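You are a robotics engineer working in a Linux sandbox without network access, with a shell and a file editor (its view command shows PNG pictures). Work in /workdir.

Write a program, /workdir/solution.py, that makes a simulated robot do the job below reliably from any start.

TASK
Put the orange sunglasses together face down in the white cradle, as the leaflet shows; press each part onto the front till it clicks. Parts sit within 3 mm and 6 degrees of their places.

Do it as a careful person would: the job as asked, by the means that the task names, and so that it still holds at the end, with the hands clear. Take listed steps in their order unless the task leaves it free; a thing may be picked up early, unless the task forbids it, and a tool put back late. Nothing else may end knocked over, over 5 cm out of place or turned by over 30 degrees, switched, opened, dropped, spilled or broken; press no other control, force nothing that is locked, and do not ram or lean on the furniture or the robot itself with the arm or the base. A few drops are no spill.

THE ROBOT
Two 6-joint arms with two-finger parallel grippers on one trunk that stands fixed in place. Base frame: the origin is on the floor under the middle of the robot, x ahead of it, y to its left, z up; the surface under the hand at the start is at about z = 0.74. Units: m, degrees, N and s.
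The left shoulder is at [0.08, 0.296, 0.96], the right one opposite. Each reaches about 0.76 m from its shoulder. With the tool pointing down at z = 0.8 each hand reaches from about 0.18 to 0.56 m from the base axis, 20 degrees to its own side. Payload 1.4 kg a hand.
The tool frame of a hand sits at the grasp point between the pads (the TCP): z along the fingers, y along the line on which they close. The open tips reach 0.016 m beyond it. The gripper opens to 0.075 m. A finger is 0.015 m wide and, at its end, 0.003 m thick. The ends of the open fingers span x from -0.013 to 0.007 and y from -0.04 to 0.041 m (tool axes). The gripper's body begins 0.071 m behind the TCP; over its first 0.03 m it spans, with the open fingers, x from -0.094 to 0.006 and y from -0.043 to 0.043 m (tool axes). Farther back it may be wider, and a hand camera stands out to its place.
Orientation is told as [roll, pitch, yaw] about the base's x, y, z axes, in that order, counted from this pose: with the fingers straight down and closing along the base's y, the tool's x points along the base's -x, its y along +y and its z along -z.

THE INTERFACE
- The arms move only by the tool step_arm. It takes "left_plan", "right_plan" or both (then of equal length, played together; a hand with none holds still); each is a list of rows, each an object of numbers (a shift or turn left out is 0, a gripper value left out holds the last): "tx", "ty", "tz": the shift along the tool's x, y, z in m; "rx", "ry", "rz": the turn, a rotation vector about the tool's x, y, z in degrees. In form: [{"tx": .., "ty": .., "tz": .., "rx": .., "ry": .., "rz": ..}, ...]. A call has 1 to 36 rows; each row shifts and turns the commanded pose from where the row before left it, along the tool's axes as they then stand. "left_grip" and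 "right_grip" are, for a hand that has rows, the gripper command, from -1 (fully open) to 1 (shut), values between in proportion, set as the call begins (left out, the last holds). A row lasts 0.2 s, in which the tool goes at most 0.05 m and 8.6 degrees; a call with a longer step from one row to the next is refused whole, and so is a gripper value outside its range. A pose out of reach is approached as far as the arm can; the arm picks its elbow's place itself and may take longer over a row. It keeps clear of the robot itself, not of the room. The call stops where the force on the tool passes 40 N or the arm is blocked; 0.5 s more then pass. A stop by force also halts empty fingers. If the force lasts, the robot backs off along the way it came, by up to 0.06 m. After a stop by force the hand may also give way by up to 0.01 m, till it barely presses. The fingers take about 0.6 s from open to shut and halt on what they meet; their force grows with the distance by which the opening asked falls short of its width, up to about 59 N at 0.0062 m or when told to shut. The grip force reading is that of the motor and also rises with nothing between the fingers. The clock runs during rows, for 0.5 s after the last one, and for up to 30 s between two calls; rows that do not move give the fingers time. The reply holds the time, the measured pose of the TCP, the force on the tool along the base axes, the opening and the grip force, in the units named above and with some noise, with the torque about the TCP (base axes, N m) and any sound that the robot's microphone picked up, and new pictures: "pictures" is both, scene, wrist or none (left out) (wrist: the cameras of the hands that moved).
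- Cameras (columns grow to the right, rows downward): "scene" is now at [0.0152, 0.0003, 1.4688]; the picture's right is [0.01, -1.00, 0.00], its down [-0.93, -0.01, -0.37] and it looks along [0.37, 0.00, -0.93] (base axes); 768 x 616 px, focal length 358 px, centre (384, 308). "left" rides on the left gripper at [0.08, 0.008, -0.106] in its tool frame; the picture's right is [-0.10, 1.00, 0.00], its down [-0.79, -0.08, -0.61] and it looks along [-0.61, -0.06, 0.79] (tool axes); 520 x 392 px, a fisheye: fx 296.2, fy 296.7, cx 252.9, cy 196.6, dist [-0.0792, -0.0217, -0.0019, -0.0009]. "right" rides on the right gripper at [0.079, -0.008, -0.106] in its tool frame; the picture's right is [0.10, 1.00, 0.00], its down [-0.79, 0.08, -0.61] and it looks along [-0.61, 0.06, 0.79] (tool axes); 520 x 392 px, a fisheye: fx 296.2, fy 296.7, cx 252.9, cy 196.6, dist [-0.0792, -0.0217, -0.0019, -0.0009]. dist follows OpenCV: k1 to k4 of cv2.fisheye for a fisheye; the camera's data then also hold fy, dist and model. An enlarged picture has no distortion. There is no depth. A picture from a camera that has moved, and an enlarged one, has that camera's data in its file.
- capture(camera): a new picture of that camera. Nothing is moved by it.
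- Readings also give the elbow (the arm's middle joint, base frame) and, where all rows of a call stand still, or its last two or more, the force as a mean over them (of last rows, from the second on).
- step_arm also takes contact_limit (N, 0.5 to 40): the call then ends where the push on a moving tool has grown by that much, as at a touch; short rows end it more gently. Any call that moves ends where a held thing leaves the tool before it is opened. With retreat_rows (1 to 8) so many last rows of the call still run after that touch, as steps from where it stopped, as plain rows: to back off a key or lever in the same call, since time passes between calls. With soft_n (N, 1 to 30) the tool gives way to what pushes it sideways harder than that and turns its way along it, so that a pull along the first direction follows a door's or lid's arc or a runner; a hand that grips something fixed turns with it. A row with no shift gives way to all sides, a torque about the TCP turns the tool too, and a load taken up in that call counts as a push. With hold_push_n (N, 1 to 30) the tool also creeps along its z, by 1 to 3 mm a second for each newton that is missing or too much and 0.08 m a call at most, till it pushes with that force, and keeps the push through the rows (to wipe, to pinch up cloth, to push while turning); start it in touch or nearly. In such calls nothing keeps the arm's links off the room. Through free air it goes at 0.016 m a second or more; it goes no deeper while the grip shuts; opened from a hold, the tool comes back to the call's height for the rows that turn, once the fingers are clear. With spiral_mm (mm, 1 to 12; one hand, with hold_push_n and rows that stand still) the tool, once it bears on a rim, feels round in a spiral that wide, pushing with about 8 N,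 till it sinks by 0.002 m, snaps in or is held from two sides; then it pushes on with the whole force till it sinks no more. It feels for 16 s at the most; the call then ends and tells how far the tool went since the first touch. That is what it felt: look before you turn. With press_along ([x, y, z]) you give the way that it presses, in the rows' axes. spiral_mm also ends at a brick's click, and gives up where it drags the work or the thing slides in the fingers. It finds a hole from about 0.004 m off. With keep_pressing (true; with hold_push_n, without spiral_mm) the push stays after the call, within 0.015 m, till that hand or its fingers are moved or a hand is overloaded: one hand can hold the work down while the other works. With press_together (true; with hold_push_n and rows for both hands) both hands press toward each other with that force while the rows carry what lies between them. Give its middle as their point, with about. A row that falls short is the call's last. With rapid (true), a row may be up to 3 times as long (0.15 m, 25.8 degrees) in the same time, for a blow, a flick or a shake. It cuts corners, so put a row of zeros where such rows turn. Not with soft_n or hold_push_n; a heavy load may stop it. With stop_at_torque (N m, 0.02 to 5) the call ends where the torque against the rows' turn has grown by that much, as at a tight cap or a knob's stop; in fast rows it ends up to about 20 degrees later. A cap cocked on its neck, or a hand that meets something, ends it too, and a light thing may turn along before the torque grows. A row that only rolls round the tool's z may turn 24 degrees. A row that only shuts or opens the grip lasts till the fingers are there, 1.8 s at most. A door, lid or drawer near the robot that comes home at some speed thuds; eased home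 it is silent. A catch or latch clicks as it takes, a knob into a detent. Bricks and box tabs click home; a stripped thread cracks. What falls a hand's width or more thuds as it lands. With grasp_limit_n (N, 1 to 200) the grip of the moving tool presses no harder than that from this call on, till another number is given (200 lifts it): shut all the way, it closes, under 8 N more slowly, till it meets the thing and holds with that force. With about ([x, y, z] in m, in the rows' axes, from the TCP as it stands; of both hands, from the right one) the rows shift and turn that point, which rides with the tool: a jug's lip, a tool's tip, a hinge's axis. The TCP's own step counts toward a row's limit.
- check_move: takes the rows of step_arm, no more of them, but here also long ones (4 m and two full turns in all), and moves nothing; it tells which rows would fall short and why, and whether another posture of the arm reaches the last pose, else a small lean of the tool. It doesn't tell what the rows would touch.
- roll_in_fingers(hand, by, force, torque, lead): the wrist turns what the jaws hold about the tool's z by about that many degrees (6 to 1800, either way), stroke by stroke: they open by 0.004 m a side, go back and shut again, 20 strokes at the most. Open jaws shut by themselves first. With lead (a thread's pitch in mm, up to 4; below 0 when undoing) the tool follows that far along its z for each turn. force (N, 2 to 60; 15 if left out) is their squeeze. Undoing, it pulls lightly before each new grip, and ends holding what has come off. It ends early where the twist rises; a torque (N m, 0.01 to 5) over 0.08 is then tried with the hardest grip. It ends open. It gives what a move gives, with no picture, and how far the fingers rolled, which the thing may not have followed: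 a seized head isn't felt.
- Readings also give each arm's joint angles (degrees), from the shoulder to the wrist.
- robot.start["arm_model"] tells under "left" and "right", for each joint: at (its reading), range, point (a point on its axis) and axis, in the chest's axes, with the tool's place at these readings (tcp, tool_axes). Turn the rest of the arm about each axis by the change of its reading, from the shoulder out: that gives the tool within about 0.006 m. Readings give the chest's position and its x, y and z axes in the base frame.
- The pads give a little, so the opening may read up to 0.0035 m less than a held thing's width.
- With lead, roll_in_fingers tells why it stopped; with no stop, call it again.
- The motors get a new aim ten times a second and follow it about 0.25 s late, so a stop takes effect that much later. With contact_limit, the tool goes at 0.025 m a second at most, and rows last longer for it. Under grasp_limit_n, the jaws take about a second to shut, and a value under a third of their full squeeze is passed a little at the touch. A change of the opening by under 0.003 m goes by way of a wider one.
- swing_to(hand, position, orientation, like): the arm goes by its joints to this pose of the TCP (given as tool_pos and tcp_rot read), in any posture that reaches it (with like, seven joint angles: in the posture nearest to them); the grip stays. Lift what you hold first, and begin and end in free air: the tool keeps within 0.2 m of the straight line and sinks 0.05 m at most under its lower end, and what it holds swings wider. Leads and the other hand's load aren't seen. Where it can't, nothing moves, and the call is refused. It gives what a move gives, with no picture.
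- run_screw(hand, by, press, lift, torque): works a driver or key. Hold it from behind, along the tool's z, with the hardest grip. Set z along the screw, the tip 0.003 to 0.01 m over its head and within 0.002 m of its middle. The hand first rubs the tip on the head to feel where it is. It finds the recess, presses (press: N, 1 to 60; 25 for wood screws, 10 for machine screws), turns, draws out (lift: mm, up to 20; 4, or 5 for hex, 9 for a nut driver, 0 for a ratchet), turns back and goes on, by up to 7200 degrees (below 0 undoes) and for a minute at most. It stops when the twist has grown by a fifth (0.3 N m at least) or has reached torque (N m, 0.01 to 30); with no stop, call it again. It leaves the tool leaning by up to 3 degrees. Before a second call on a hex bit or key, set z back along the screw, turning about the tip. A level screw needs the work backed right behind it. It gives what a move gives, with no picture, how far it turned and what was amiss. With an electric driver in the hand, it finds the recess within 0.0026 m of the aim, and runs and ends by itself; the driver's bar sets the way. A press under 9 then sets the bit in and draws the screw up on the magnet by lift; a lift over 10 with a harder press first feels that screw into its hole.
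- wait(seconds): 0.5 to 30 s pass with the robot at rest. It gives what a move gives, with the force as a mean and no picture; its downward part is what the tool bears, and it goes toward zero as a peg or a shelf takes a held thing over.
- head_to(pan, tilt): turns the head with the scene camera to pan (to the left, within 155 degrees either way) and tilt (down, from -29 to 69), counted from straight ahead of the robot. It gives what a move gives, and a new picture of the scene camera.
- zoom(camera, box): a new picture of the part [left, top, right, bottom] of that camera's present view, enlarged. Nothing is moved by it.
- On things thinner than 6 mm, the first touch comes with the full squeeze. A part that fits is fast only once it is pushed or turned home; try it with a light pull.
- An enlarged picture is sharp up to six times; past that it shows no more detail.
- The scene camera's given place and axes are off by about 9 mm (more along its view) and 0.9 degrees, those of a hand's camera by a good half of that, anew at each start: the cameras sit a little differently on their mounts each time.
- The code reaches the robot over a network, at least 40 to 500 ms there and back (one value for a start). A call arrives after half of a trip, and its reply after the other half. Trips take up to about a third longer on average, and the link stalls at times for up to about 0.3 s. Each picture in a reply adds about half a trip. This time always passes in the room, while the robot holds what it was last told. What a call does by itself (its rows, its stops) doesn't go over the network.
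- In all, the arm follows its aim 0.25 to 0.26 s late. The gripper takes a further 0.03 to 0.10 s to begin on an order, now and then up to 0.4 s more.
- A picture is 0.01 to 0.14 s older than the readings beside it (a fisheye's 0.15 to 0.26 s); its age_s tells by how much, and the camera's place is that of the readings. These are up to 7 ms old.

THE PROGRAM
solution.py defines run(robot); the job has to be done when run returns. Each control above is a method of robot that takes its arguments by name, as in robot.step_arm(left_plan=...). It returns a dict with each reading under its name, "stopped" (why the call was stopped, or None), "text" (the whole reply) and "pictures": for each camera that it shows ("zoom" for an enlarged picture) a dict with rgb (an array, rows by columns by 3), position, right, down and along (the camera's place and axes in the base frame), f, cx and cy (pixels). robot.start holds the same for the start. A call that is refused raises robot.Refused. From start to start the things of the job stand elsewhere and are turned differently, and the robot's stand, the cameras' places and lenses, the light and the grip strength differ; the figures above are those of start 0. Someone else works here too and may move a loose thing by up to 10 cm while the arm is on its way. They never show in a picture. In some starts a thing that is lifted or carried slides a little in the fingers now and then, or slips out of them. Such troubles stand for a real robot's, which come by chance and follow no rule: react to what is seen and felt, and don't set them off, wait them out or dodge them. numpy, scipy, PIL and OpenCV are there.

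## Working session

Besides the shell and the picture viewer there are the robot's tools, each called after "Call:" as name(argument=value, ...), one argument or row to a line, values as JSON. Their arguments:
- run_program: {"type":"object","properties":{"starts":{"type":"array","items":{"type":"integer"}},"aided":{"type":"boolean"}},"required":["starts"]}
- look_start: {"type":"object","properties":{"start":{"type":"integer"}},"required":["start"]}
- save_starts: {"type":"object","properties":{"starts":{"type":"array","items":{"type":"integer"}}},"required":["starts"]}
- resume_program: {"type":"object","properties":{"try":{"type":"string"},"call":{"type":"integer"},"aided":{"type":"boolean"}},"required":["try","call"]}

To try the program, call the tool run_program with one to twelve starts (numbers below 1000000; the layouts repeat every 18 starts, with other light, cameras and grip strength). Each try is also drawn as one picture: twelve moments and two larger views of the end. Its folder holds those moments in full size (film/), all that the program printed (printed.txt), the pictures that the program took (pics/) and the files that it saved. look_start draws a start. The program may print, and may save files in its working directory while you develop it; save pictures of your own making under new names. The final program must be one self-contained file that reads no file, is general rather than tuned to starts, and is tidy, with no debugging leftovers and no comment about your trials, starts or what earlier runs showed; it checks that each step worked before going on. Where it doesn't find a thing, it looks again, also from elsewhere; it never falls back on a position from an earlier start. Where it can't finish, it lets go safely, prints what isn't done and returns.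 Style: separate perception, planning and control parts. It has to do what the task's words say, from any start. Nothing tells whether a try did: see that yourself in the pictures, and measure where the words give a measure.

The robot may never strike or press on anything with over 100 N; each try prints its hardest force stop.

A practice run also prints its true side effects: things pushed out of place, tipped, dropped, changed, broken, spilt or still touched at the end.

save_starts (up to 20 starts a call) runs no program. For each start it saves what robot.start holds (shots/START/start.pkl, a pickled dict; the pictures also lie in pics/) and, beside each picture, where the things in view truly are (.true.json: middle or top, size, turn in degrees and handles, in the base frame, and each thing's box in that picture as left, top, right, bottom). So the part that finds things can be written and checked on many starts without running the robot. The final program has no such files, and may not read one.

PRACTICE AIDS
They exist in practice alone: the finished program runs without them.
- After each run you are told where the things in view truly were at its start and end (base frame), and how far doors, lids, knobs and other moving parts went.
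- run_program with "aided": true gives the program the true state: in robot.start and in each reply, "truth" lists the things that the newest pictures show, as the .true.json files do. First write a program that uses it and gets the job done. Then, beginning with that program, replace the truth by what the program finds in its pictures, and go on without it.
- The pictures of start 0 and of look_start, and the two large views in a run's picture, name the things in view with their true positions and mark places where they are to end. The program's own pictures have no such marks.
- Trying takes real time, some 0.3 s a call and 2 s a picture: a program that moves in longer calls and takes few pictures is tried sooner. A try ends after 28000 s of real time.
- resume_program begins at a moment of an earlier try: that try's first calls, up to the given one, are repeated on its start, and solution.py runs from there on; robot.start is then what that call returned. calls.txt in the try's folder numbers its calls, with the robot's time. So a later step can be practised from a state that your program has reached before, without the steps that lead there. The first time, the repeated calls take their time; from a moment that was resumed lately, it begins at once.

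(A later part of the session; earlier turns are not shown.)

```bash
cd /workdir && cat src/00_head.py src/10_shapes.py src/15_things.py
```

```text
"""Assembles the orange sunglasses in the white cradle, in the order of the leaflet."""

from contextlib import suppress
from itertools import product

import cv2
import numpy as np
from scipy.spatial.transform import Rotation

MM = 0.001
UP = np.array([0.0, 0.0, 1.0])


# ======================================================================================
# Geometry: poses are 4 x 4 matrices, lengths metres, angles degrees
# ======================================================================================

def pose(rotation=None, position=(0, 0, 0)):
    matrix = np.eye(4)
    if rotation is not None:
        matrix[:3, :3] = rotation
    matrix[:3, 3] = position
    return matrix


def shift(x=0.0, y=0.0, z=0.0):
    return pose(None, (x, y, z))


def turn(axis, degrees):
    return pose(Rotation.from_euler(axis, degrees, degrees=True).as_matrix())


def inverse(matrix):
    return pose(matrix[:3, :3].T, -matrix[:3, :3].T @ matrix[:3, 3])


def apply(matrix, points):
    return np.asarray(points) @ matrix[:3, :3].T + matrix[:3, 3]


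def rotation_vector(matrix):
    return Rotation.from_matrix(matrix[:3, :3]).as_rotvec()


def angle_of(matrix):
    return np.degrees(np.linalg.norm(rotation_vector(matrix)))


def yaw_of(matrix):
    return np.degrees(np.arctan2(matrix[1, 0], matrix[0, 0]))


def tilt_of(matrix):
    return np.degrees(np.arccos(np.clip(matrix[2, 2], -1, 1)))


def raised(place, height):
    return shift(z=height) @ place


def levelled(place):
    """A pose's shadow on the plane z = 0."""
    return shift(*place[:2, 3]) @ turn("z", yaw_of(place))


def is_tilted(place):
    return tilt_of(place) > 3.5


def to_twist(matrix):
    """The six numbers of a small motion: shift (m) and rotation vector (radians)."""
    return np.r_[matrix[:3, 3], rotation_vector(matrix)]


def from_twist(twist):
    return pose(Rotation.from_rotvec(twist[3:]).as_matrix(), twist[:3])


def unit(vectors):
    return vectors / np.maximum(np.linalg.norm(vectors, axis=-1, keepdims=True), 1e-12)


def wrap(degrees, period=360.0):
    return (degrees + period / 2) % period - period / 2


# ======================================================================================
# Perception: shapes of the things (outlines in millimetres, counter-clockwise)
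# ======================================================================================

def oval(half_x, half_y, power, x=0.0, y=0.0, count=40):
    """A superellipse."""
    angle = np.arange(count) * 2 * np.pi / count
    cos, sin = np.cos(angle), np.sin(angle)
    return np.c_[x + half_x * np.sign(cos) * np.abs(cos) ** (2 / power),
                 y + half_y * np.sign(sin) * np.abs(sin) ** (2 / power)]


def grown(outline, by):
    """A smooth outline moved outward by a distance."""
    along = unit(np.roll(outline, -1, 0) - np.roll(outline, 1, 0))
    return outline + by * along[:, ::-1] * [1, -1]


def arc(x, y, radius, start, end, count=5):
    angle = np.radians(np.linspace(start, end, count))
    return np.c_[x + radius * np.cos(angle), y + radius * np.sin(angle)]


def box(half_x, half_y, radius=0.0, x=0.0, y=0.0):
    corners = [arc(x + sx * (half_x - radius), y + sy * (half_y - radius), radius,
                   90 * i, 90 * i + 90, 5 if radius else 1)
               for i, (sx, sy) in enumerate([(1, 1), (-1, 1), (-1, -1), (1, -1)])]
    return np.vstack(corners)


def mirrored(half):
    """A whole outline from its right half, given from the bottom to the top."""
    return np.vstack([half, half[::-1] * [-1, 1]])


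class Prism:
    """An outline, with or without holes, drawn out from one height to another."""

    def __init__(self, outline, low, high, holes=(), top=None, place=np.eye(4)):
        def ring(flat, height):
            return apply(place, np.c_[flat, np.full(len(flat), height)] * MM)

        self.axis = place[:3, 2]
        self.rings = [(ring(outline, low), ring(outline if top is None else top, high))]
        self.rings += [(ring(hole[::-1], low), ring(hole[::-1], high)) for hole in holes]

    def edges(self):
        """Yields the edges' starts and ends, the normals of their two faces, and if they bound a hole."""
        for number, (low, high) in enumerate(self.rings):
            next_low, next_high = np.roll(low, -1, 0), np.roll(high, -1, 0)
            wall = unit(np.cross(next_low - low, high - low))
            lid, inner = np.tile(self.axis, (len(low), 1)), np.full(len(low), number > 0)
            yield high, next_high, wall, lid, inner
            yield low, next_low, wall, -lid, inner
            yield low, high, wall, np.roll(wall, 1, 0), inner


class Shape:
    """A solid made of prisms, with points strewn along its edges.

    Its contour is the silhouette or, with lids_only, the rim of its top faces. Of a thing that
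    is sunk into another, the outer edges count only above a height.
    """

    def __init__(self, prisms, tone, bevel=0.0, spacing=1.0, lids_only=False, above=-1.0):
        self.prisms, self.tone, self.lids_only = prisms, tone, lids_only
        self.bevel = bevel * MM
        groups = [edge for prism in prisms
                  for i, edge in enumerate(prism.edges()) if i % 3 == 0 or not lids_only]
        start, end, first, second, inner = (np.concatenate(column) for column in zip(*groups))
        length = np.linalg.norm(end - start, axis=1)
        counts = np.maximum(1, np.round(length / (spacing * MM))).astype(int)
        index = np.repeat(np.arange(len(start)), counts)
        part = np.concatenate([(np.arange(n) + 0.5) / n for n in counts])[:, None]
        self.first, self.second = first[index], second[index]
        self.tangents = unit(end - start)[index]
        inward = (self.first + self.second) / (1.001 + np.sum(self.first * self.second, 1))[:, None]
        self.points = start[index] * (1 - part) + end[index] * part - self.bevel * inward
        self.exposed = inner[index] | (self.points[:, 2] > above * MM)
        self.middle = (self.points.min(0) + self.points.max(0)) / 2

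    def draw(self, view, place, mask=None):
        """Fills the shape's silhouette into a mask; place is its pose in the camera's frame."""
        mask = np.zeros(view.size[::-1], np.uint8) if mask is None else mask
        for prism in self.prisms:
            rings = [[np.round(np.clip(view.project(apply(place, ring)), -9e3, 9e3) * 8).astype(np.int32)
                      for ring in pair] for pair in prism.rings]
            for level in (1,) if self.lids_only else (0, 1):
                cv2.fillPoly(mask, [pair[level] for pair in rings], 1, shift=3)
            if not self.lids_only:
                for low, high in rings:
                    for wall in np.stack([low, np.roll(low, -1, 0), np.roll(high, -1, 0), high], 1):
                        cv2.fillConvexPoly(mask, wall, 1, shift=3)
        return mask

    def contour_points(self, place, chosen):
        """The chosen edge points in the camera's frame, with the contour's outward normals."""
        points = apply(place, self.points[chosen])
        outward = (self.first if self.lids_only else self.first + self.second)[chosen] @ place[:3, :3].T
        normals = unit(np.cross(self.tangents[chosen] @ place[:3, :3].T, points))
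        normals *= np.sign(np.sum(normals * outward, 1))[:, None]
        return points + self.bevel * normals, normals

    def contour(self, view, place, hidden=None):
        """Indices of the edge points that lie on the contour and in sight."""
        if self.lids_only:
            chosen = np.arange(len(self.points))
        else:
            sight = self.points - inverse(place)[:3, 3]
            grazed = np.sum(self.first * sight, 1) * np.sum(self.second * sight, 1) < 0
            chosen = np.flatnonzero(grazed & self.exposed)
        points, normals = self.contour_points(place, chosen)
        pixels, across = view.project_edges(points, normals)
        inside = view.contains(pixels, 4) & (points[:, 2] > 0.02)
        chosen, pixels, across = chosen[inside], pixels[inside], across[inside]
        reach = 2.2 + 0.5 * self.bevel * view.focal / points[inside, 2:]
        clear = view.lookup(self.draw(view, place), pixels + across * reach) == 0
        if hidden is not None:
            clear &= view.lookup(hidden, pixels) == 0
        return chosen[clear]



TABLE_Z = 0.74
SIDES = (1, -1)
LENS_X, WALL_Z, LEDGE_Z, FACE_Z, SOCKET_Z, PEG, TANG = 34.5, 2.0, 3.1, 5.1, 14.2, 5.8, 9.0
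LEAFLET_WIDTH, LEAFLET_DEPTH, LEAFLET_HEIGHT = 0.42, 0.193, 0.265


def front_outline(margin=0.0):
    """The outline of the front; its origin lies between the lenses, its y points to the brow."""
    rim = oval(30.75 + margin, 25.36 + margin, 2.6, LENS_X)
    end = [[64.9 + margin, 7.1 - margin], [73.5 + margin, 7.1 - margin],
           [73.5 + margin, 23 + margin], [66 + margin, 23 + margin]]
    return mirrored(np.vstack([[[3.5 - margin, 2.1 - margin]], rim[20:], rim[:1], end,
                               arc(59, 24.15, 7 + margin, 0, 90)]))


def socket_prisms(place):
    return [Prism(box(6.05, 7.95, 0, side * 67.45, 15.05), 0, SOCKET_Z, place=place) for side in SIDES]


def front_shape(empty_rims=SIDES, above=-1.0, place=np.eye(4)):
    """The front, with holes in the rims that have no lens."""
    solids = [(front_outline(), 0, FACE_Z, [oval(26.4, 20.9, 2.8, side * LENS_X) for side in empty_rims])]
    for side in empty_rims:
        solids.append((oval(27, 21.5, 2.8, side * LENS_X), 0, LEDGE_Z, [oval(24, 18.5, 2.9, side * LENS_X)]))
    for side in SIDES:
        solids.append((oval(1.8, 1.8, 2, side * 22, 26, 12), FACE_Z, FACE_Z + PEG))
    return Shape([Prism(*solid, place=place) for solid in solids] + socket_prisms(place), "orange", 0.7, above=above)


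def lens_outline(x=0.0):
    return oval(25.85, 20.35, 2.8, x)


def glazing_shape(sides, place):
    """What stands out of the front of the lenses in it."""
    return Shape([Prism(lens_outline(side * LENS_X), FACE_Z - 0.4, LEDGE_Z + 4, place=place) for side in sides],
                 "green", 0.7)


def cradle_shape():
    """The two walls of the cradle, in the frame of the front that lies in it."""
    slot, near, far = 18.1, -39.8, 46.0
    pocket = front_outline(1.09)
    pocket = pocket[:len(pocket) // 2]
    pocket = pocket[pocket[:, 0] > slot + 1]
    wall = np.vstack([[[slot, near]], arc(80, near + 7.9, 7.9, -90, 0), arc(80, far - 7.9, 7.9, 0, 90),
                      [[slot, far], [slot, pocket[-1, 1]]], pocket[::-1], [[slot, -23.0]]])
    return Shape([Prism(wall, 0, WALL_Z), Prism(wall[::-1] * [-1, 1], 0, WALL_Z)], "white", lids_only=True)


def cradle_top():
    return Shape([Prism(box(87.9, 42.9, 7.9, 0, 3.1), 0, WALL_Z)], "white", spacing=2, lids_only=True)


def pad_shape():
    top = mirrored(np.vstack([[[3.2, -7.45]], arc(8.73, -18.38, 2.06, -163, 17, 7), [[6.45, -4]],
                              arc(4.55, 5.6, 1.9, 0, 90)]))
    return Shape([Prism(top, 7, 13), Prism(box(6.45, 7.5, 1.9), 0, 7)], "cream", 0.5, 0.6)


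def temple_shape(tang):
    """A temple on end; its origin lies on the shoulder above the tang, its hook points to -y."""
    outline = np.array([[5.7, 0], [3.26, 92.4], [-17.1, 129.6], [-24.1, 125.7], [-3.26, 90.7], [-5.7, 0]])
    on_edge = pose([[0, 0, 1], [1, 0, 0], [0, 1, 0]])
    return Shape([Prism(outline, -2.5, 2.5, place=on_edge)] + [Prism(box(2, 3.5), -TANG, 1)] * tang, "orange", 0.6)


def finger_shape(opening, whole=False):
    """The fingertips in the tool's frame or, if whole, all of the gripper that its camera sees."""
    levels = [(-30, 1.37, 15.29), (-11.18, 0.21, 7.71), (16, 0, 2.85)]  # height, inner and outer face
    prisms = []
    if whole:
        levels.insert(0, (-58, 1.4, 30))
        prisms.append(Prism(box(53, 70, 0, -41), -100, -54))
    for side in SIDES:
        def section(z, inner, outer):
            far, inner, outer = -4.07 - 0.94 * (16 - z), opening / 2 / MM + inner, opening / 2 / MM + outer
            return np.array([[far, inner], [7, inner], [7, outer], [far, outer]])[::side] * [1, side]

        prisms += [Prism(section(*low), low[0], high[0], top=section(*high))
                   for low, high in zip(levels, levels[1:])]
    return Shape(prisms, "black", 0.1, 0.7)


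class Kind:
    """A sort of thing: its shape, the heights above the table at which it rests, its symmetry,
    and how far it is apt to lean when it has been dropped or jolted."""

    def __init__(self, name, shape, rests, period=360, tilt=0, whole=None):
        self.name, self.shape, self.period, self.tilt = name, shape, period, tilt
        self.whole = whole or shape  # with what is not of its colour
        self.rests = [TABLE_Z + rest * MM for rest in rests]


CRADLE = Kind("cradle", cradle_shape(), [22])
FRONT = Kind("front", front_shape(), [24, 0], tilt=14)
LENS = Kind("lens", Shape([Prism(lens_outline(), 0, 4)], "green", 0.7), [24, 0], 180, 16)
PAD = Kind("nose pad", pad_shape(), [0])
BAR = Kind("brow bar", Shape([Prism(box(42.5, 4.5, 4.4), 0, 12)], "black", 0.7), [0], 180, 14)
TEMPLE = Kind("temple", temple_shape(tang=False), [20], whole=temple_shape(tang=True))
```

```bash
cd /workdir && cat src/20_track.py
```

```text
# ======================================================================================
# Perception: pictures, and fitting a shape to them
# ======================================================================================

GREY = 130.0  # pictures are balanced so that the table has this level in each colour


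def creaminess(red, green, blue):
    warmth = cv2.GaussianBlur((red - blue) / (red + blue + 10), (0, 0), 1.3)
    return 8 * np.minimum(warmth, 0.1) - 2.5 * np.maximum(warmth - 0.2, 0)


def greenness(red, green, _):
    """Levels off early, and bridges thin highlights, so that a lens's dull edge counts as lens."""
    return cv2.morphologyEx(3.5 * np.clip((green - red) / (green + red + 20), -0.03, 0.12), cv2.MORPH_CLOSE, disc(2))


def disc(radius):
    return cv2.getStructuringElement(cv2.MORPH_ELLIPSE, (2 * int(radius) + 1,) * 2)


def widened(mask, pixels):
    return cv2.dilate(mask, disc(pixels))


TONES = {  # each is high on a thing of that colour and low around it
    "orange": lambda r, g, b: np.maximum((r - b) / (r + b + 20), 0),
    "green": greenness,
    "black": lambda r, g, b: -0.5 * np.log(r + g + b + 25),
    "white": lambda r, g, b: 0.8 * np.log(g + 2 * b + 40),
    "cream": creaminess,
}
EDGE_WEIGHT = 0.3  # neighbouring edge points err together, so each counts for less than one
SWELL = 0.00015


def balanced(rgb, gains):
    """A picture times gains. What was too bright for the camera has lost its colour, and is taken for cream."""
    glare = np.clip((rgb[..., 1:2] - 222.0) / 24, 0, 1)
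    rgb = rgb * np.asarray(gains)
    return np.float32(rgb + glare * np.maximum(rgb[..., 2:] * [1.12, 1.08, 1] - rgb, 0))


class View:
    """A picture with its camera's data."""

    def __init__(self, picture, balance=None):
        self.rgb = np.float32(picture["rgb"]) if balance is None else balanced(picture["rgb"], balance)
        self.size = self.rgb.shape[1::-1]
        axes = np.array([picture["right"], picture["down"], picture["along"]]).T
        self.camera = pose(Rotation.from_matrix(axes).as_matrix(), picture["position"])
        self.focal = picture["f"]
        self.scale = np.array([picture["f"], picture.get("fy", picture["f"])])
        self.fisheye = picture.get("dist") if picture.get("model") == "fisheye" else None
        self.centre = np.array([picture["cx"], picture["cy"]]) - (0.5 if self.fisheye is None else 0.78)
        self._tones = {}

    def tone(self, name):
        if name not in self._tones:
            smooth = cv2.GaussianBlur(self.rgb, (0, 0), 0.7)
            self._tones[name] = TONES[name](*cv2.split(smooth)).astype(np.float32)
        return self._tones[name]

    def project(self, points):
        """Pixels of points that are given in the camera's frame."""
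        if self.fisheye is None:
            return self.centre + self.scale * points[..., :2] / np.maximum(points[..., 2:], 0.005)
        radius = np.linalg.norm(points[..., :2], axis=-1, keepdims=True)
        angle = np.minimum(np.arctan2(radius, points[..., 2:]), 1.3)
        bent = angle * np.polyval(np.r_[self.fisheye[::-1], 1], angle ** 2)
        return self.centre + self.scale * points[..., :2] * bent / np.maximum(radius, 1e-9)

    def project_edges(self, points, normals):
        """Pixels of contour points, and the directions across the contour there."""
        pixels = self.project(points)
        along = unit(self.project(points + 1e-4 * np.cross(normals, unit(points))) - pixels)
        across = along[:, ::-1] * [1, -1]
        outward = self.project(points + 1e-4 * normals) - pixels
        return pixels, across * np.sign(np.sum(across * outward, 1))[:, None]

    def ray(self, pixel):
        """The direction, in the camera's frame, in which a pixel looks."""
        flat = (np.asarray(pixel, float) - self.centre) / self.scale
        if self.fisheye is None:
            return unit(np.r_[flat, 1.0])
        angles = np.linspace(0, 1.3, 131)
        bent = angles * np.polyval(np.r_[self.fisheye[::-1], 1], angles ** 2)
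        angle = np.interp(np.linalg.norm(flat), bent, angles)
        return np.r_[unit(flat) * np.sin(angle), np.cos(angle)]

    def on_plane(self, pixels, height):
        """Where the rays through pixels meet a level plane, in the base frame."""
        rays = np.array([self.ray(pixel) for pixel in np.reshape(pixels, (-1, 2))]) @ self.camera[:3, :3].T
        return self.camera[:3, 3] + rays * (height - self.camera[2, 3]) / np.minimum(rays[:, 2:], -0.05)

    def box_around(self, points, margin, least):
        """A square part of the picture that holds points of the camera's frame."""
        pixels = np.clip(self.project(points), 0, self.size)
        low, high = pixels.min(0), pixels.max(0)
        half = max((high - low).max() / 2 + margin * self.focal / np.linalg.norm(points.mean(0)), least / 2)
        half = min(half, min(self.size) / 2)
        middle = np.clip((low + high) / 2, half, np.array(self.size) - half)
        return [float(value) for value in np.r_[middle - half, middle + half]]

    def balance(self):
        """The gains that would turn the table in this picture grey."""
        grid = np.stack(np.meshgrid(np.linspace(0.3, 0.55, 25), np.linspace(-0.3, 0.3, 60), TABLE_Z), -1)
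        pixels = self.project(apply(inverse(self.camera), grid.reshape(-1, 3)))
        colours = self.lookup(cv2.blur(self.rgb, (3, 3)), pixels[self.contains(pixels, 20)])
        light = colours.sum(1)
        plain = colours[np.abs(light / np.median(light) - 1) < 0.15]
        return GREY * 3 / np.median(light) / np.median(plain / plain.mean(1, keepdims=True), 0)

    def contains(self, pixels, margin=0):
        return np.all((pixels >= margin) & (pixels <= np.array(self.size) - 1 - margin), axis=-1)

    def lookup(self, image, pixels):
        column, row = np.clip(np.round(pixels), 0, np.array(self.size) - 1).astype(int).T
        return image[row, column]


def profiles(image, pixels, across, reach):
    """The image along short lines that cross a contour from within."""
    steps = np.arange(-reach, reach + 1, dtype=np.float32)[None, :, None]
    total = 0
    for side in (-1.2, 0.0, 1.2):
        grid = ((pixels + side * across[:, ::-1] * [1, -1])[:, None] + steps * across[:, None]).astype(np.float32)
        total = total + cv2.remap(image, grid, None, cv2.INTER_LINEAR, borderMode=cv2.BORDER_REPLICATE)
    return total / 3


def find_edges(view, tone, pixels, across, reach):
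    """How far outward of each contour point the picture's edge lies, and how strong it is."""
    line = profiles(view.tone(tone), pixels, across, reach + 2)
    drop = line[:, :-2] - line[:, 2:]
    steps = np.arange(-reach, reach + 1)
    peaks = np.where((drop[:, 1:-1] >= drop[:, :-2]) & (drop[:, 1:-1] >= drop[:, 2:]), drop[:, 1:-1], 0)
    best = np.argmax(peaks * np.exp(-0.5 * (steps / reach) ** 2), 1)
    strength = np.maximum(peaks[np.arange(len(best)), best], 0)
    offset = steps[best].astype(float)
    colours = profiles(view.rgb, pixels + across * offset[:, None], across, 3)
    contrast = colours[:, :2].mean(1) - colours[:, -2:].mean(1)
    slope = np.maximum(np.einsum("nsc,nc->ns", colours[:, :-1] - colours[:, 1:], contrast), 0) ** 2
    offset += slope @ np.arange(-2.5, 3) / np.maximum(slope.sum(1), 1e-6)
    return offset, strength


class Fit:
    """A shape's pose in a camera's frame, with how well the pictures bear it out."""

    def __init__(self, place, support=0.0, count=0, information=np.zeros((6, 6))):
        self.place, self.support, self.count, self.information = place, support, count, information


def match_contour(shape, view, place, hidden, reach, swell):
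    """Edge offsets (pixels), their weights, and their derivatives by the shape's motion and swelling."""
    chosen = shape.contour(view, place, hidden)
    if len(chosen) == 0:
        return np.zeros(0), np.zeros(0), np.zeros((0, 7))
    points, normals = shape.contour_points(place, chosen)
    points = points + swell * normals
    pixels, across = view.project_edges(points, normals)
    offset, strength = find_edges(view, shape.tone, pixels, across, reach)
    gain = np.sum((view.project(points + 1e-4 * normals) - pixels) * across, 1) / 1e-4
    local = normals @ place[:3, :3]
    slopes = np.c_[local, np.cross(shape.points[chosen], local), np.ones(len(chosen))] * gain[:, None]
    return offset, np.clip(strength / 0.12, 0, 1) * (strength > 0.025), slopes


def refine(sights, place, prior, slack, reaches=(8, 5, 3, 3, 2)):
    """Moves a thing till its contour lies on the edges in pictures that were taken from one spot.

    Each sight is a shape, a view and a mask of what is hidden in it. The pose is drawn toward
    prior within slack: three lengths and three angles (radians) in the thing's frame. Blur and
    glare make things look a little fatter or leaner, so each sight may also swell.
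    """
    pull = np.diag(np.r_[slack, [SWELL] * len(sights)] ** -2.0)
    swells = np.zeros(len(sights))
    for reach in reaches:
        matches = [match_contour(shape, view, place, hidden, reach, swell)
                   for (shape, view, hidden), swell in zip(sights, swells)]
        offset, trust, slopes = (np.concatenate(column) for column in zip(*matches))
        owners = np.repeat(np.eye(len(sights)), [len(match[0]) for match in matches], 0)
        slopes = np.c_[slopes[:, :6], slopes[:, 6:] * owners]
        drift, step = np.r_[to_twist(inverse(place) @ prior), -swells], np.zeros(len(pull))
        for width in (reach, reach / 2, reach / 3, reach / 4):
            weight = EDGE_WEIGHT * trust / (1 + ((offset - slopes @ step) / width) ** 2) ** 2 / max(1, reach / 3)
            information = slopes.T @ (slopes * weight[:, None])
            step = np.linalg.solve(information + pull, slopes.T @ (weight * offset) + pull @ drift)
        place = place @ from_twist(step[:6])
        swells = np.clip(swells + step[6:], -3 * SWELL, 3 * SWELL)
    agreeing = (np.abs(offset - slopes @ step) < 1.3) & (trust > 0)
    fit = Fit(place, agreeing.sum() / max(len(offset), 1), int(agreeing.sum()), information[:6, :6])
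    note(None, fit, swells)
    return fit


def turned_about_middle(shape, yaw):
    return shift(*shape.middle) @ turn("z", yaw) @ shift(*-shape.middle)


def search(shape, view, place, span, yaws=(0,), hidden=None, keep=1):
    """The best poses when the shape slides over the picture by up to span pixels and turns."""
    shrink = max(1.0, span / 30)
    tone = view.tone(shape.tone)
    tone = cv2.resize(cv2.GaussianBlur(tone, (0, 0), 0.6 * shrink), None, fx=1 / shrink, fy=1 / shrink,
                      interpolation=cv2.INTER_AREA)
    slope = np.dstack(np.gradient(tone)[::-1])
    slope /= np.linalg.norm(slope, axis=2, keepdims=True) + 0.04
    cells = int(np.ceil(span / shrink))
    slope = np.pad(slope, ((cells + 1, cells + 1), (cells + 1, cells + 1), (0, 0)))
    found = []
    for yaw in yaws:
        turned = place @ turned_about_middle(shape, yaw)
        chosen = shape.contour(view, turned, hidden)
        chosen = chosen[::max(1, len(chosen) // 120)]
        if len(chosen) < 8:
            continue
        pixels, across = view.project_edges(*shape.contour_points(turned, chosen))
        corners = np.round((pixels + 0.5) / shrink + 0.5).astype(int)
        score = -sum(slope[row:row + 2 * cells + 1, column:column + 2 * cells + 1] @ normal
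                     for (column, row), normal in zip(corners, across.astype(np.float32))) / len(chosen)
        moved = (np.array(np.unravel_index(np.argmax(score), score.shape))[::-1] - cells) * shrink
        middle = apply(turned, shape.middle)
        swing = np.cross(unit(middle), view.ray(view.project(middle) + moved))
        found.append((score.max(), from_twist(np.r_[0, 0, 0, swing]) @ turned))
    return [candidate for _, candidate in sorted(found, key=lambda item: -item[0])[:keep]]


def acquire(sights, place, span, yaws, slack, keep=3, level=False):
    """The best fit within span (metres) of a pose, at any of these turns about its z.

    A level thing is sought in the pose's own plane, another at the pose's distance.
    """
    shape, view, hidden = sights[0]
    middle = apply(place, shape.middle)
    fits = []
    for candidate in search(shape, view, place, span * view.focal / np.linalg.norm(middle), yaws, hidden, keep):
        moved = apply(candidate, shape.middle)
        if level:
            moved *= (middle @ place[:3, 2]) / (moved @ place[:3, 2])
        turned = place @ turn("z", yaw_of(inverse(place) @ candidate) * (len(yaws) > 1))
        prior = shift(*moved) @ pose(turned[:3, :3]) @ shift(*-shape.middle)
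        fits.append(refine(sights, prior, prior, slack, (16, 12, 8, 5, 3, 3, 2)))
    return max(fits, key=lambda fit: fit.support * fit.count, default=Fit(place))


def lay_over(shape, view, hidden, place, span, yaws):
    """The pose, in the same plane, at which a shape's silhouette covers most of its colour and least else."""
    def halved(image):
        return cv2.resize(np.float32(image), None, fx=0.5, fy=0.5, interpolation=cv2.INTER_AREA)

    reach = int(span * view.focal / np.linalg.norm(apply(place, shape.middle)) / 2)
    worth = np.clip(view.tone(shape.tone) / 0.2, 0, 2) - 1
    worth = np.pad(halved(worth if hidden is None else worth * (hidden == 0)), reach)
    best, record = place, 0.0
    for yaw in yaws:
        turned = place @ turn("z", yaw)
        mask = halved(shape.draw(view, turned))
        left, top, width, height = cv2.boundingRect(np.uint8(mask > 0))
        if width:
            scores = cv2.matchTemplate(worth[top:top + height + 2 * reach, left:left + width + 2 * reach],
                                       mask[top:top + height, left:left + width], cv2.TM_CCORR)
            _, score, _, corner = cv2.minMaxLoc(scores)
            middle = apply(turned, shape.middle)
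            ray = view.ray(view.project(middle) + 2 * (np.array(corner) - reach))
            if score > record:
                best, record = shift(*ray * (middle @ place[:3, 2]) / (ray @ place[:3, 2]) - middle) @ turned, score
    return best


def acquire_thin(sights, place, span, yaws, slack):
    """As acquire, for a standing thing whose long sides would fit anywhere along it."""
    if span < 0.01:
        return refine(sights, place, place, slack, (48, 32, 16, 8, 5, 3, 3, 2))
    place = lay_over(*sights[0], lay_over(*sights[0], place, span, yaws), 0.006, range(-8, 9, 2))
    return refine(sights, place, place, slack, (24, 16, 8, 5, 3, 3, 2))


def acquire_part(kind, sights, place, span, yaws, slack, level=False):
    """As acquire; but if a wide search finds only a poor fit, the part is tried tilted every way."""
    if kind is TEMPLE:
        return acquire_thin(sights, place, span, yaws, slack)
    best = acquire(sights, place, span, yaws, slack, level=level)
    if kind.tilt and span > 0.01 and 0.15 < best.support < 0.8:
        middle, needed = shift(*kind.shape.middle), max(0.62, best.support + 0.12)
        slack = np.r_[slack[:2], slack[2] * kind.tilt / 5, [np.radians(kind.tilt)] * 2, slack[5]]
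        for axis, side in product("xy", SIDES):
            tilted = place @ middle @ turn(axis, side * kind.tilt) @ inverse(middle)
            fit = acquire(sights, tilted, span, yaws, slack, keep=2)
            if fit.support > needed and np.linalg.norm((fit.place - place)[:3, 3]) < span + 0.035:
                best, needed = fit, fit.support
    return best
```

```bash
cd /workdir && ls runs | tail -30; ls runs/045_start2032 | head; python3 dev/brief.py 045 | head -80; cat dev/fits.py
```

```text
041_start2011
041_start2012
041_start2013
041_start2014
041_start2015
041_start2016
042_start2017
042_start2018
042_start2019
042_start2020
042_start2021
042_start2022
043_start2017
043_start2018
043_start2019
044_start2023
044_start2024
044_start2025
045_start2026
045_start2027
045_start2028
045_start2029
045_start2030
045_start2031
045_start2032
045_start2033
045_start2034
045_start2035
045_start2036
045_start2037
calls.txt
film
film.png
fit_000.jpg
fit_001.jpg
fit_002.jpg
fit_003.jpg
fit_004.jpg
fit_005.jpg
fit_006.jpg

##### 045_start2026
 [32 f15] front left 20 0 17 : sssL(-0.1,0.7,1.3)  2x(-0.5,1.1,7.5) 1x(-0.5,1.1,2.1) G-0.1 5x(0.2,-0.5,4.5) D1.6 1x(0.1,0.,0.5) front ['0.1', '-1.2'] 
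 [71 f46] right lens left 25 -90 29 : sssL(0.,-0.1,-0.1)  4x(-0.7,0.3,5.8) D1.2 F4 P9! H0.5 
 [107 f83] left lens left 20 -90 15 : sssL(0.,-0.1,0.4)  3x(0.3,-0.1,5.) D1.4 F3 P9! H0.8 
 [142 f114] nose pad right 20 0 24 : ssS-3.2 ssL(0.1,1.4,1.1)  2x(0.2,0.9,10.6) 1x(-0.7,2.1,4.5) G1.3 2x(-0.1,-0.2,8.8) D0.8! H0.3 
 [180 f150] brow bar right 35 90 27 : sssL(-1.,-0.1,-0.1)  4x(0.5,0.6,8.5) 1x(-0.3,1.3,3.6) G2.2 2x(-0.2,-0.,7.4) D1.2 1x(0.3,-0.6,0.7) H1.0 check [-0.1 -0.7 -0.2] True 
 [220 f206] left temple right 40 0 29 : sssL(0.1,2.2,1.2)  1x(2.,2.,14.4)  1x(2.1,2.6,10.6) G-1.6  6x(-0.5,-0.4,12.) D-1.2 1x(-0.2,0.9,1.) P4 P10! H1.0 
 [267 f263] right temple right 20 0 20 : ssssL(-0.2,-1.4,0.6)  2x(-0.7,0.3,14.1)  1x(-0.6,-0.1,10.3) G-1.3  3x(0.3,-0.5,10.2) D0.5 1x(-0.2,0.1,3.7) P2 P9! H0.1 check [ 0.4  0.4 -0.1] True 
##### 045_start2027
 [33 f16] front left 5 0 4 : sssL(-0.,-0.,0.6)  2x(0.6,1.4,7.8) 1x(0.5,1.3,1.9) G0.1 1x(-0.3,-0.1,3.8) D1.9 1x(-0.6,-0.3,1.) front ['-0.5', '-0.'] 
 [64 f39] right lens left 0 -90 0 : sssL(0.9,0.,1.1)  4x(0.4,0.4,5.7) D2.4 F4 P9! H0.4 
 [102 f74] left lens left 0 -90 0 : sssL(0.4,-0.,-0.2)  3x(0.1,-0.3,4.7) D0.6 F4 P10! H1.1 
 [137 f105] nose pad left 15 180 25 (334.4,-79.2,740.0 yaw 120.0: ssS-1.8 sssL(-0.1,-1.1,1.5) 
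 [160 f111] nose pad left 0 0 0 : ssS1.7 ssL(-0.,-1.2,0.8)  1x(1.,-0.6,13.2) 1x(1.,-1.9,4.4) G1.4 1x(0.1,-0.1,6.1) D1.3! H0.2 
 [194 f139] brow bar left 0 -90 0 : sssL(1.2,-0.1,-0.6)  3x(0.8,0.1,10.8) 1x(0.6,0.,4.1) G1.7 2x(-0.2,-0.1,8.2) D0.7! H2.2 check [-1.  -0.4 -0.2] True 
 [232 f184] left temple left 35 0 27 : sssL(0.,0.3,-0.1)  1x(-0.2,2.7,16.8)  1x(-0.6,4.2,8.5) G0.5  6x(-0.8,-0.6,10.8) D0.3 1x(-0.5,0.6,2.8) P3 P15! H0.3 
 [280 f241] right temple right 20 0 14 : sssL(-0.1,0.3,-1.6)  2x(0.7,0.1,16.2)  1x(1.7,-1.1,10.6) G-1.6  3x(0.1,-0.5,10.6) D2.0 1x(0.,-0.1,4.6) P1 P9! H1.4 check [ 0.8  0.1 -0.4] True 
##### 045_start2028
 [34 f15] front left 0 0 0 : sssL(-0.1,-0.2,-0.)  2x(-0.2,0.1,8.2) 1x(-0.2,0.1,2.1) G-0.1 3x(0.1,0.5,3.9) D1.0 1x(-0.4,0.8,-0.2) front ['-0.4', '0.4'] 
 [68 f42] right lens left 0 -90 0 : sssL(-0.1,-0.1,0.1)  3x(-0.1,0.,4.7) D1.4 F5 P10! H0.4 
 [103 f73] left lens left 0 -90 0 : sssL(0.6,-0.1,-0.)  2x(0.1,-0.3,4.5) D1.1 F3! H1.1 
 [134 f100] nose pad left 0 0 35 (471.2,53.6,740.0 yaw -30.0: ssS2.1 ssL(1.1,-4.6,-2.6) 
 [155 f107] nose pad left 0 0 0 : ssS-2.8 sssL(-0.,1.,1.2)  1x(0.8,-0.1,12.) 1x(0.8,-0.9,4.) G1.8 1x(0.,0.5,7.9) D0.9! H0.1 
 [191 f136] brow bar right 10 90 7 : sssL(-1.4,-0.1,1.)  4x(0.4,-0.4,10.) 1x(0.9,-0.3,4.3) G1.5 3x(-0.4,0.4,7.3) D4.8 1x(-0.6,0.7,5.3) L(1.3,1.6,5.1) 3x(-0.1,0.3,9.9) 1x(-0.3,0.7,6.7) G-0.9 3x(-0.,0.5,8.6) D0.8! H2.9 check [ 0.9 -0.8 -0.1] True 
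 [251 f221] left temple right 30 0 22 : sssL(-0.4,-1.4,0.1)  1x(0.7,2.3,12.7)  1x(2.,2.1,11.5) G-2.5  5x(-0.4,0.3,11.9) D1.0 1x(-0.4,0.1,3.8) P1 P4! H1.3 
 [296 f274] right temple right 10 0 7 : sssL(-0.7,-0.3,-1.)  1x(-1.,2.6,13.4)  1x(-0.6,2.3,9.9) G-0.9  2x(0.2,0.3,11.9) D0.0 1x(-0.8,-0.4,3.) P3 P11! H1.3 check [ 0.7  0.3 -0.3] True 
##### 045_start2029
 [33 f15] front left 15 0 10 : sssL(-0.,0.1,-0.5)  2x(-0.6,0.5,7.5) 1x(0.4,0.9,2.3) G-0.3 2x(-0.3,-0.4,4.6) D0.6 1x(0.3,0.3,-0.9) front ['0.2', '-0.3'] 
 [67 f40] right lens left 20 -90 17 : sssL(0.4,-0.,0.9)  4x(-0.,-0.6,5.7) D2.0 F4 P9! H0.6 
 [105 f75] left lens left 10 -90 7 : sssL(1.,-0.,-0.2)  3x(0.,-0.9,5.2) ** [128 f98] the lens slipped out of the fingers 
 [134 f99] left lens left 10 -90 7 : sssL(1.6,-0.1,1.)  4x(0.3,0.5,3.8) D1.7 F3 P10! H0.7 
 [171 f138] nose pad right 15 0 12 : ssS-2.4 sssL(0.1,0.3,0.4)  2x(-0.3,-0.5,11.3) 1x(-0.1,-0.2,3.8) G2.0 6x(0.7,-0.4,8.1) D0.7! H0.1 
 [218 f193] brow bar right 30 -90 48 (324.0,-12.0,740.0 yaw 60.0: sssssL(2.3,0.1,2.7) 
 [237 f199] brow bar right 20 90 17 : sssL(-0.6,0.,1.)  6x(0.1,0.1,10.4) 1x(0.3,-0.3,4.5) G1.3 2x(0.1,0.4,9.6) D0.4! H1.4 check [ 0.1  0.2 -0.6] True 
 [280 f255] left temple right 35 0 24 : ssssL(-0.2,-0.7,-0.7)  2x(-0.1,1.2,16.3)  1x(0.4,1.4,10.) G-1.0  7x(0.,0.8,13.3) D-1.0 1x(0.2,0.5,0.7) P7! H0.9 
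 [331 f321] right temple right 15 0 10 : sssL(0.,-0.3,-0.9)  2x(0.7,-0.5,14.1)  1x(0.5,-0.4,10.6) G-1.6  2x(0.2,-0.,11.9) D3.9 1x(1.9,-1.8,7.3)  2x(0.2,0.3,11.7) D0.2 1x(-0.1,-0.1,2.8) P4 P10! H0.6 check [ 0.6 -0.6 -0.6] True 
##### 045_start2030
 [32 f15] front left 0 0 0 : sssL(-0.,-1.5,-0.2)  2x(0.4,-0.3,7.1) 1x(0.3,-0.3,2.1) G-0.1 3x(0.2,-0.1,4.7) D0.3 1x(-0.5,-0.1,-0.6) front ['-0.5', '-0.4'] 
 [66 f42] right lens left 0 -90 0 : sssL(1.3,-0.,1.1)  3x(-0.2,0.5,5.5) D2.2 F4 P10! H0.3 
 [104 f73] left lens left 0 90 0 : sssL(-0.6,0.,0.6)  3x(0.2,-0.4,5.3) D1.6 F5! H0.5 
 [139 f104] nose pad left -10 0 26 (350.4,-19.2,740.0 yaw 120.0: ssS2.7 ssL(-0.1,2.6,-4.8) 
 [160 f111] nose pad left 0 0 0 : ssS2.1 sssL(0.1,0.3,0.4) L(0.1,0.9,-1.8) 2x(0.2,0.1,10.5) 1x(-0.2,-0.5,2.1) G3.7 4x(0.1,0.1,8.1) D1.0! H0.5 
 [203 f156] brow bar left 5 90 4 : sssL(0.6,0.,1.3)  3x(0.3,0.8,10.2) 1x(-0.2,0.2,4.4) G1.4 2x(-0.,0.2,8.5) D0.5! H4.4 check [ 0.1 -1.1  0.1] True 
 [242 f200] left temple left 25 0 19 : ssssL(-0.3,-2.9,-0.2)  1x(-0.,2.2,17.2) L(-0.3,-2.9,-3.6) 1x(-0.1,5.,7.4) G1.6  4x(-0.3,0.2,10.7) D0.2 1x(0.2,0.7,2.7) P1 P11! H0.6 
 [288 f250] right temple right 30 0 21 : sssL(-0.1,0.3,-0.4)  1x(-0.9,1.4,12.8)  1x(-0.1,1.,10.) G-1.0  2x(0.4,-0.4,12.7) D3.9 1x(1.8,-0.6,7.3)  3x(0.1,-0.3,10.7) D1.1 1x(-0.2,0.2,3.9) P2 P10! H0.3 check [0.9 0.3 0. ] True 
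##### 045_start2031
 [32 f15] front left 10 0 7 : sssL(-0.1,0.8,0.9)  2x(-0.5,0.8,6.) 1x(-0.3,0.8,2.1) G-0.1 3x(-0.,-0.3,4.6) D0.5 1x(-0.5,-0.,-0.4) front ['-0.5', '-0.4'] 
 [66 f42] right lens left 0 -90 0 : sssL(-0.5,0.,0.5)  3x(0.1,-0.1,5.7) D1.2 F2! H0.7 
 [100 f73] left lens left 0 -90 0 : sssL(0.1,-0.,0.9)  3x(0.1,0.3,4.5) D1.8 F2! H1.3 
 [134 f106] nose pad right 15 0 12 : ssS-0.1 ** [143 f109] the nose pad is not where it was 
 [149 f110] nose pad right 15 0 12 : ssS-0.1 ssL(0.1,1.5,0.7)  2x(1.3,-0.2,9.) 1x(0.8,0.4,4.8) G1.0 2x(0.3,0.4,9.7) D0.4! H0.1 
 [184 f146] brow bar left 0 -90 2 : sssL(0.5,0.,-0.2)  3x(0.7,0.8,11.7) 1x(0.7,1.1,4.2) G1.6 3x(-0.2,-0.2,8.1) D0.9! H1.6 check [-1.1 -0.1 -0.4] True 
 [226 f194] left temple right 40 0 29 : ssssL(-0.3,0.7,-1.)  1x(2.5,1.,12.1)  1x(1.8,2.8,9.9) G-0.9  4x(0.7,-0.1,10.7) D1.0 1x(-0.2,0.6,3.7) P1 P6! H0.4 
 [272 f244] right temple right 10 0 14 : ssssL(-0.3,-2.7,0.7)  1x(1.4,2.5,13.2)  1x(1.3,2.9,9.8) G-0.8  3x(0.5,-0.4,9.6) D1.7 1x(-0.6,-0.,4.6) P1 P8! H0.5 check [ 0.4  0.  -0.2] True 
##### 045_start2032
 [33 f16] front left 0 0 0 : sssL(-0.1,-0.3,-0.1)  2x(-0.3,0.3,6.9) 1x(-0.7,-0.5,2.1) G-0.1 1x(0.2,-0.2,3.6) D0.0 1x(0.1,0.1,-1.) front ['-1.', '-0.1'] 
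 [63 f39] right lens left 0 -90 0 : sssL(0.2,-0.,0.5)  4x(0.2,-0.5,5.) D1.4 F2! H0.6 
 [98 f76] left lens left 0 -90 0 : sssL(-0.5,-0.1,0.9)  2x(-0.2,0.2,4.9) D1.6 F3! H1.6 
 [132 f107] nose pad left 0 180 23 (292.8,134.4,740.0 yaw 150.0: ssS-2.0 ** [142 f110] the nose pad is not where it was 
 [154 f116] nose pad left 0 180 32 (294.4,140.8,740.0 yaw 120.0: ss** [162 f118] something keeps the fingers from the nose pad 
 [168 f119] nose pad left 0 180 47 (298.4,140.8,740.0 yaw 120.0: ssS-1.5 s** [179 f123] the nose pad is not where it was 
 [186 f125] nose pad left 0 180 56 (294.4,140.8,740.0 yaw 120.0: ss** [194 f127] something keeps the fingers from the nose pad 
 [200 f128] nose pad left 0 180 71 (284.8,138.4,740.0 yaw 150.0: ssS-2.0 ** [210 f131] the nose pad is not where it was 
 [216 f132] nose pad right 30 180 91 (280.8,138.4,740.0 yaw 150.0: s** [224 f134] the nose pad is not where it was 
 [233 f137] nose pad left 0 180 95 (302.4,140.8,740.0 yaw 120.0: ssS-2.1 s** [245 f141] the nose pad is not where it was 
 [252 f143] nose pad left 0 180 95 (302.4,140.8,740.0 yaw 120.0: ss** [260 f145] something keeps the fingers from the nose pad 
   Stopped, as something keeps the fingers from the nose pad. Not fitted: nose pad, brow bar, left temple, right temple.
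##### 045_start2033
 [33 f15] front left 0 0 0 : sssL(-0.1,0.7,0.5)  2x(0.2,-0.1,6.4) 1x(-0.2,-0.6,2.) G-0.0 1x(0.2,-0.2,3.4) D0.8 1x(0.3,0.5,-0.5) front ['0.2', '0.2'] 
 [63 f38] right lens left 0 -90 0 : sssL(-0.3,-0.1,1.8)  4x(-0.3,0.4,3.8) D2.6 F5! H0.5 
 [100 f73] left lens left 0 -90 0 : ssssL(0.,-0.,0.8)  3x(-0.1,-0.6,5.) D1.4 F4 P14! H0.9 
 [136 f107] nose pad right 15 0 11 : ssS-2.2 sssL(0.1,-0.,0.3)  2x(-1.1,-0.,10.1) 1x(-1.1,0.2,4.3) G1.5 5x(-0.1,0.2,7.6) D0.6! H0.6 
 [181 f162] brow bar left 40 90 70 (276.0,-88.0,740.0 yaw 60.0: sssL(0.3,0.6,-1.2) 
 [199 f168] brow bar left 0 -90 0 : sssL(-0.7,-0.2,1.1)  2x(-0.,-0.3,10.8) 1x(-0.1,0.4,5.3) G0.5 5x(0.7,-0.4,9.3) D0.4! H2.7 check [-0.8 -1.  -0.1] True 
 [241 f221] left temple left 30 0 21 : ssssL(-0.3,0.8,-1.7)  2x(0.4,-1.,14.) L(-0.2,0.8,-5.6) 1x(0.9,4.1,6.6) G2.4  3x(0.4,-0.3,11.4) D-0.7 1x(-0.2,0.6,2.) P7! H0.3 
 [285 f272] right temple right 10 0 7 : sssL(-0.3,0.3,-1.4)  1x(-2.3,1.8,15.6)  1x(-1.5,0.9,8.4) G0.6  4x(-0.3,-0.2,11.3) D0.0 1x(-0.2,-0.7,2.8) P2! H1.1 check [ 0.9 -0.1  0. ] True 
##### 045_start2034
 [33 f20] front left 10 0 7 : sssL(-0.,0.3,1.3)  2x(0.1,0.8,6.9) 1x(-0.,0.6,2.1) G-0.1 6x(-0.6,0.6,2.8) D1.3 1x(-1.,0.5,0.3) front ['-0.2', '0.1'] 
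 [74 f53] right lens left 10 -90 9 : sssL(0.5,-0.1,-0.2)  3x(-0.2,-0.1,4.2) D1.2 F3 P8! H0.5 
import sys,glob
from PIL import Image
d=glob.glob(f'/workdir/runs/{sys.argv[1]}*')[0];h=int(sys.argv[2]);W=1560
ims=[Image.open(f'{d}/fit_{int(a):03d}.jpg' if a.isdigit() else sorted(glob.glob(f'{d}/pics/*.png'),key=lambda f:int(f.split('/')[-1].split('_')[0]))[3:][int(a[1:])]).convert('RGB') for a in sys.argv[3:]]
ims=[i.resize((i.width*h//i.height,h),Image.LANCZOS) for i in ims]
x=y=0;pos=[]
for i in ims:
    if x+i.width>W:x=0;y+=h
    pos.append((x,y));x+=i.width
o=Image.new('RGB',(max(p[0]+i.width for p,i in zip(pos,ims)),y+h))
for p,i in zip(pos,ims):o.paste(i,p)
o.save('/workdir/pics/t1.png')
```

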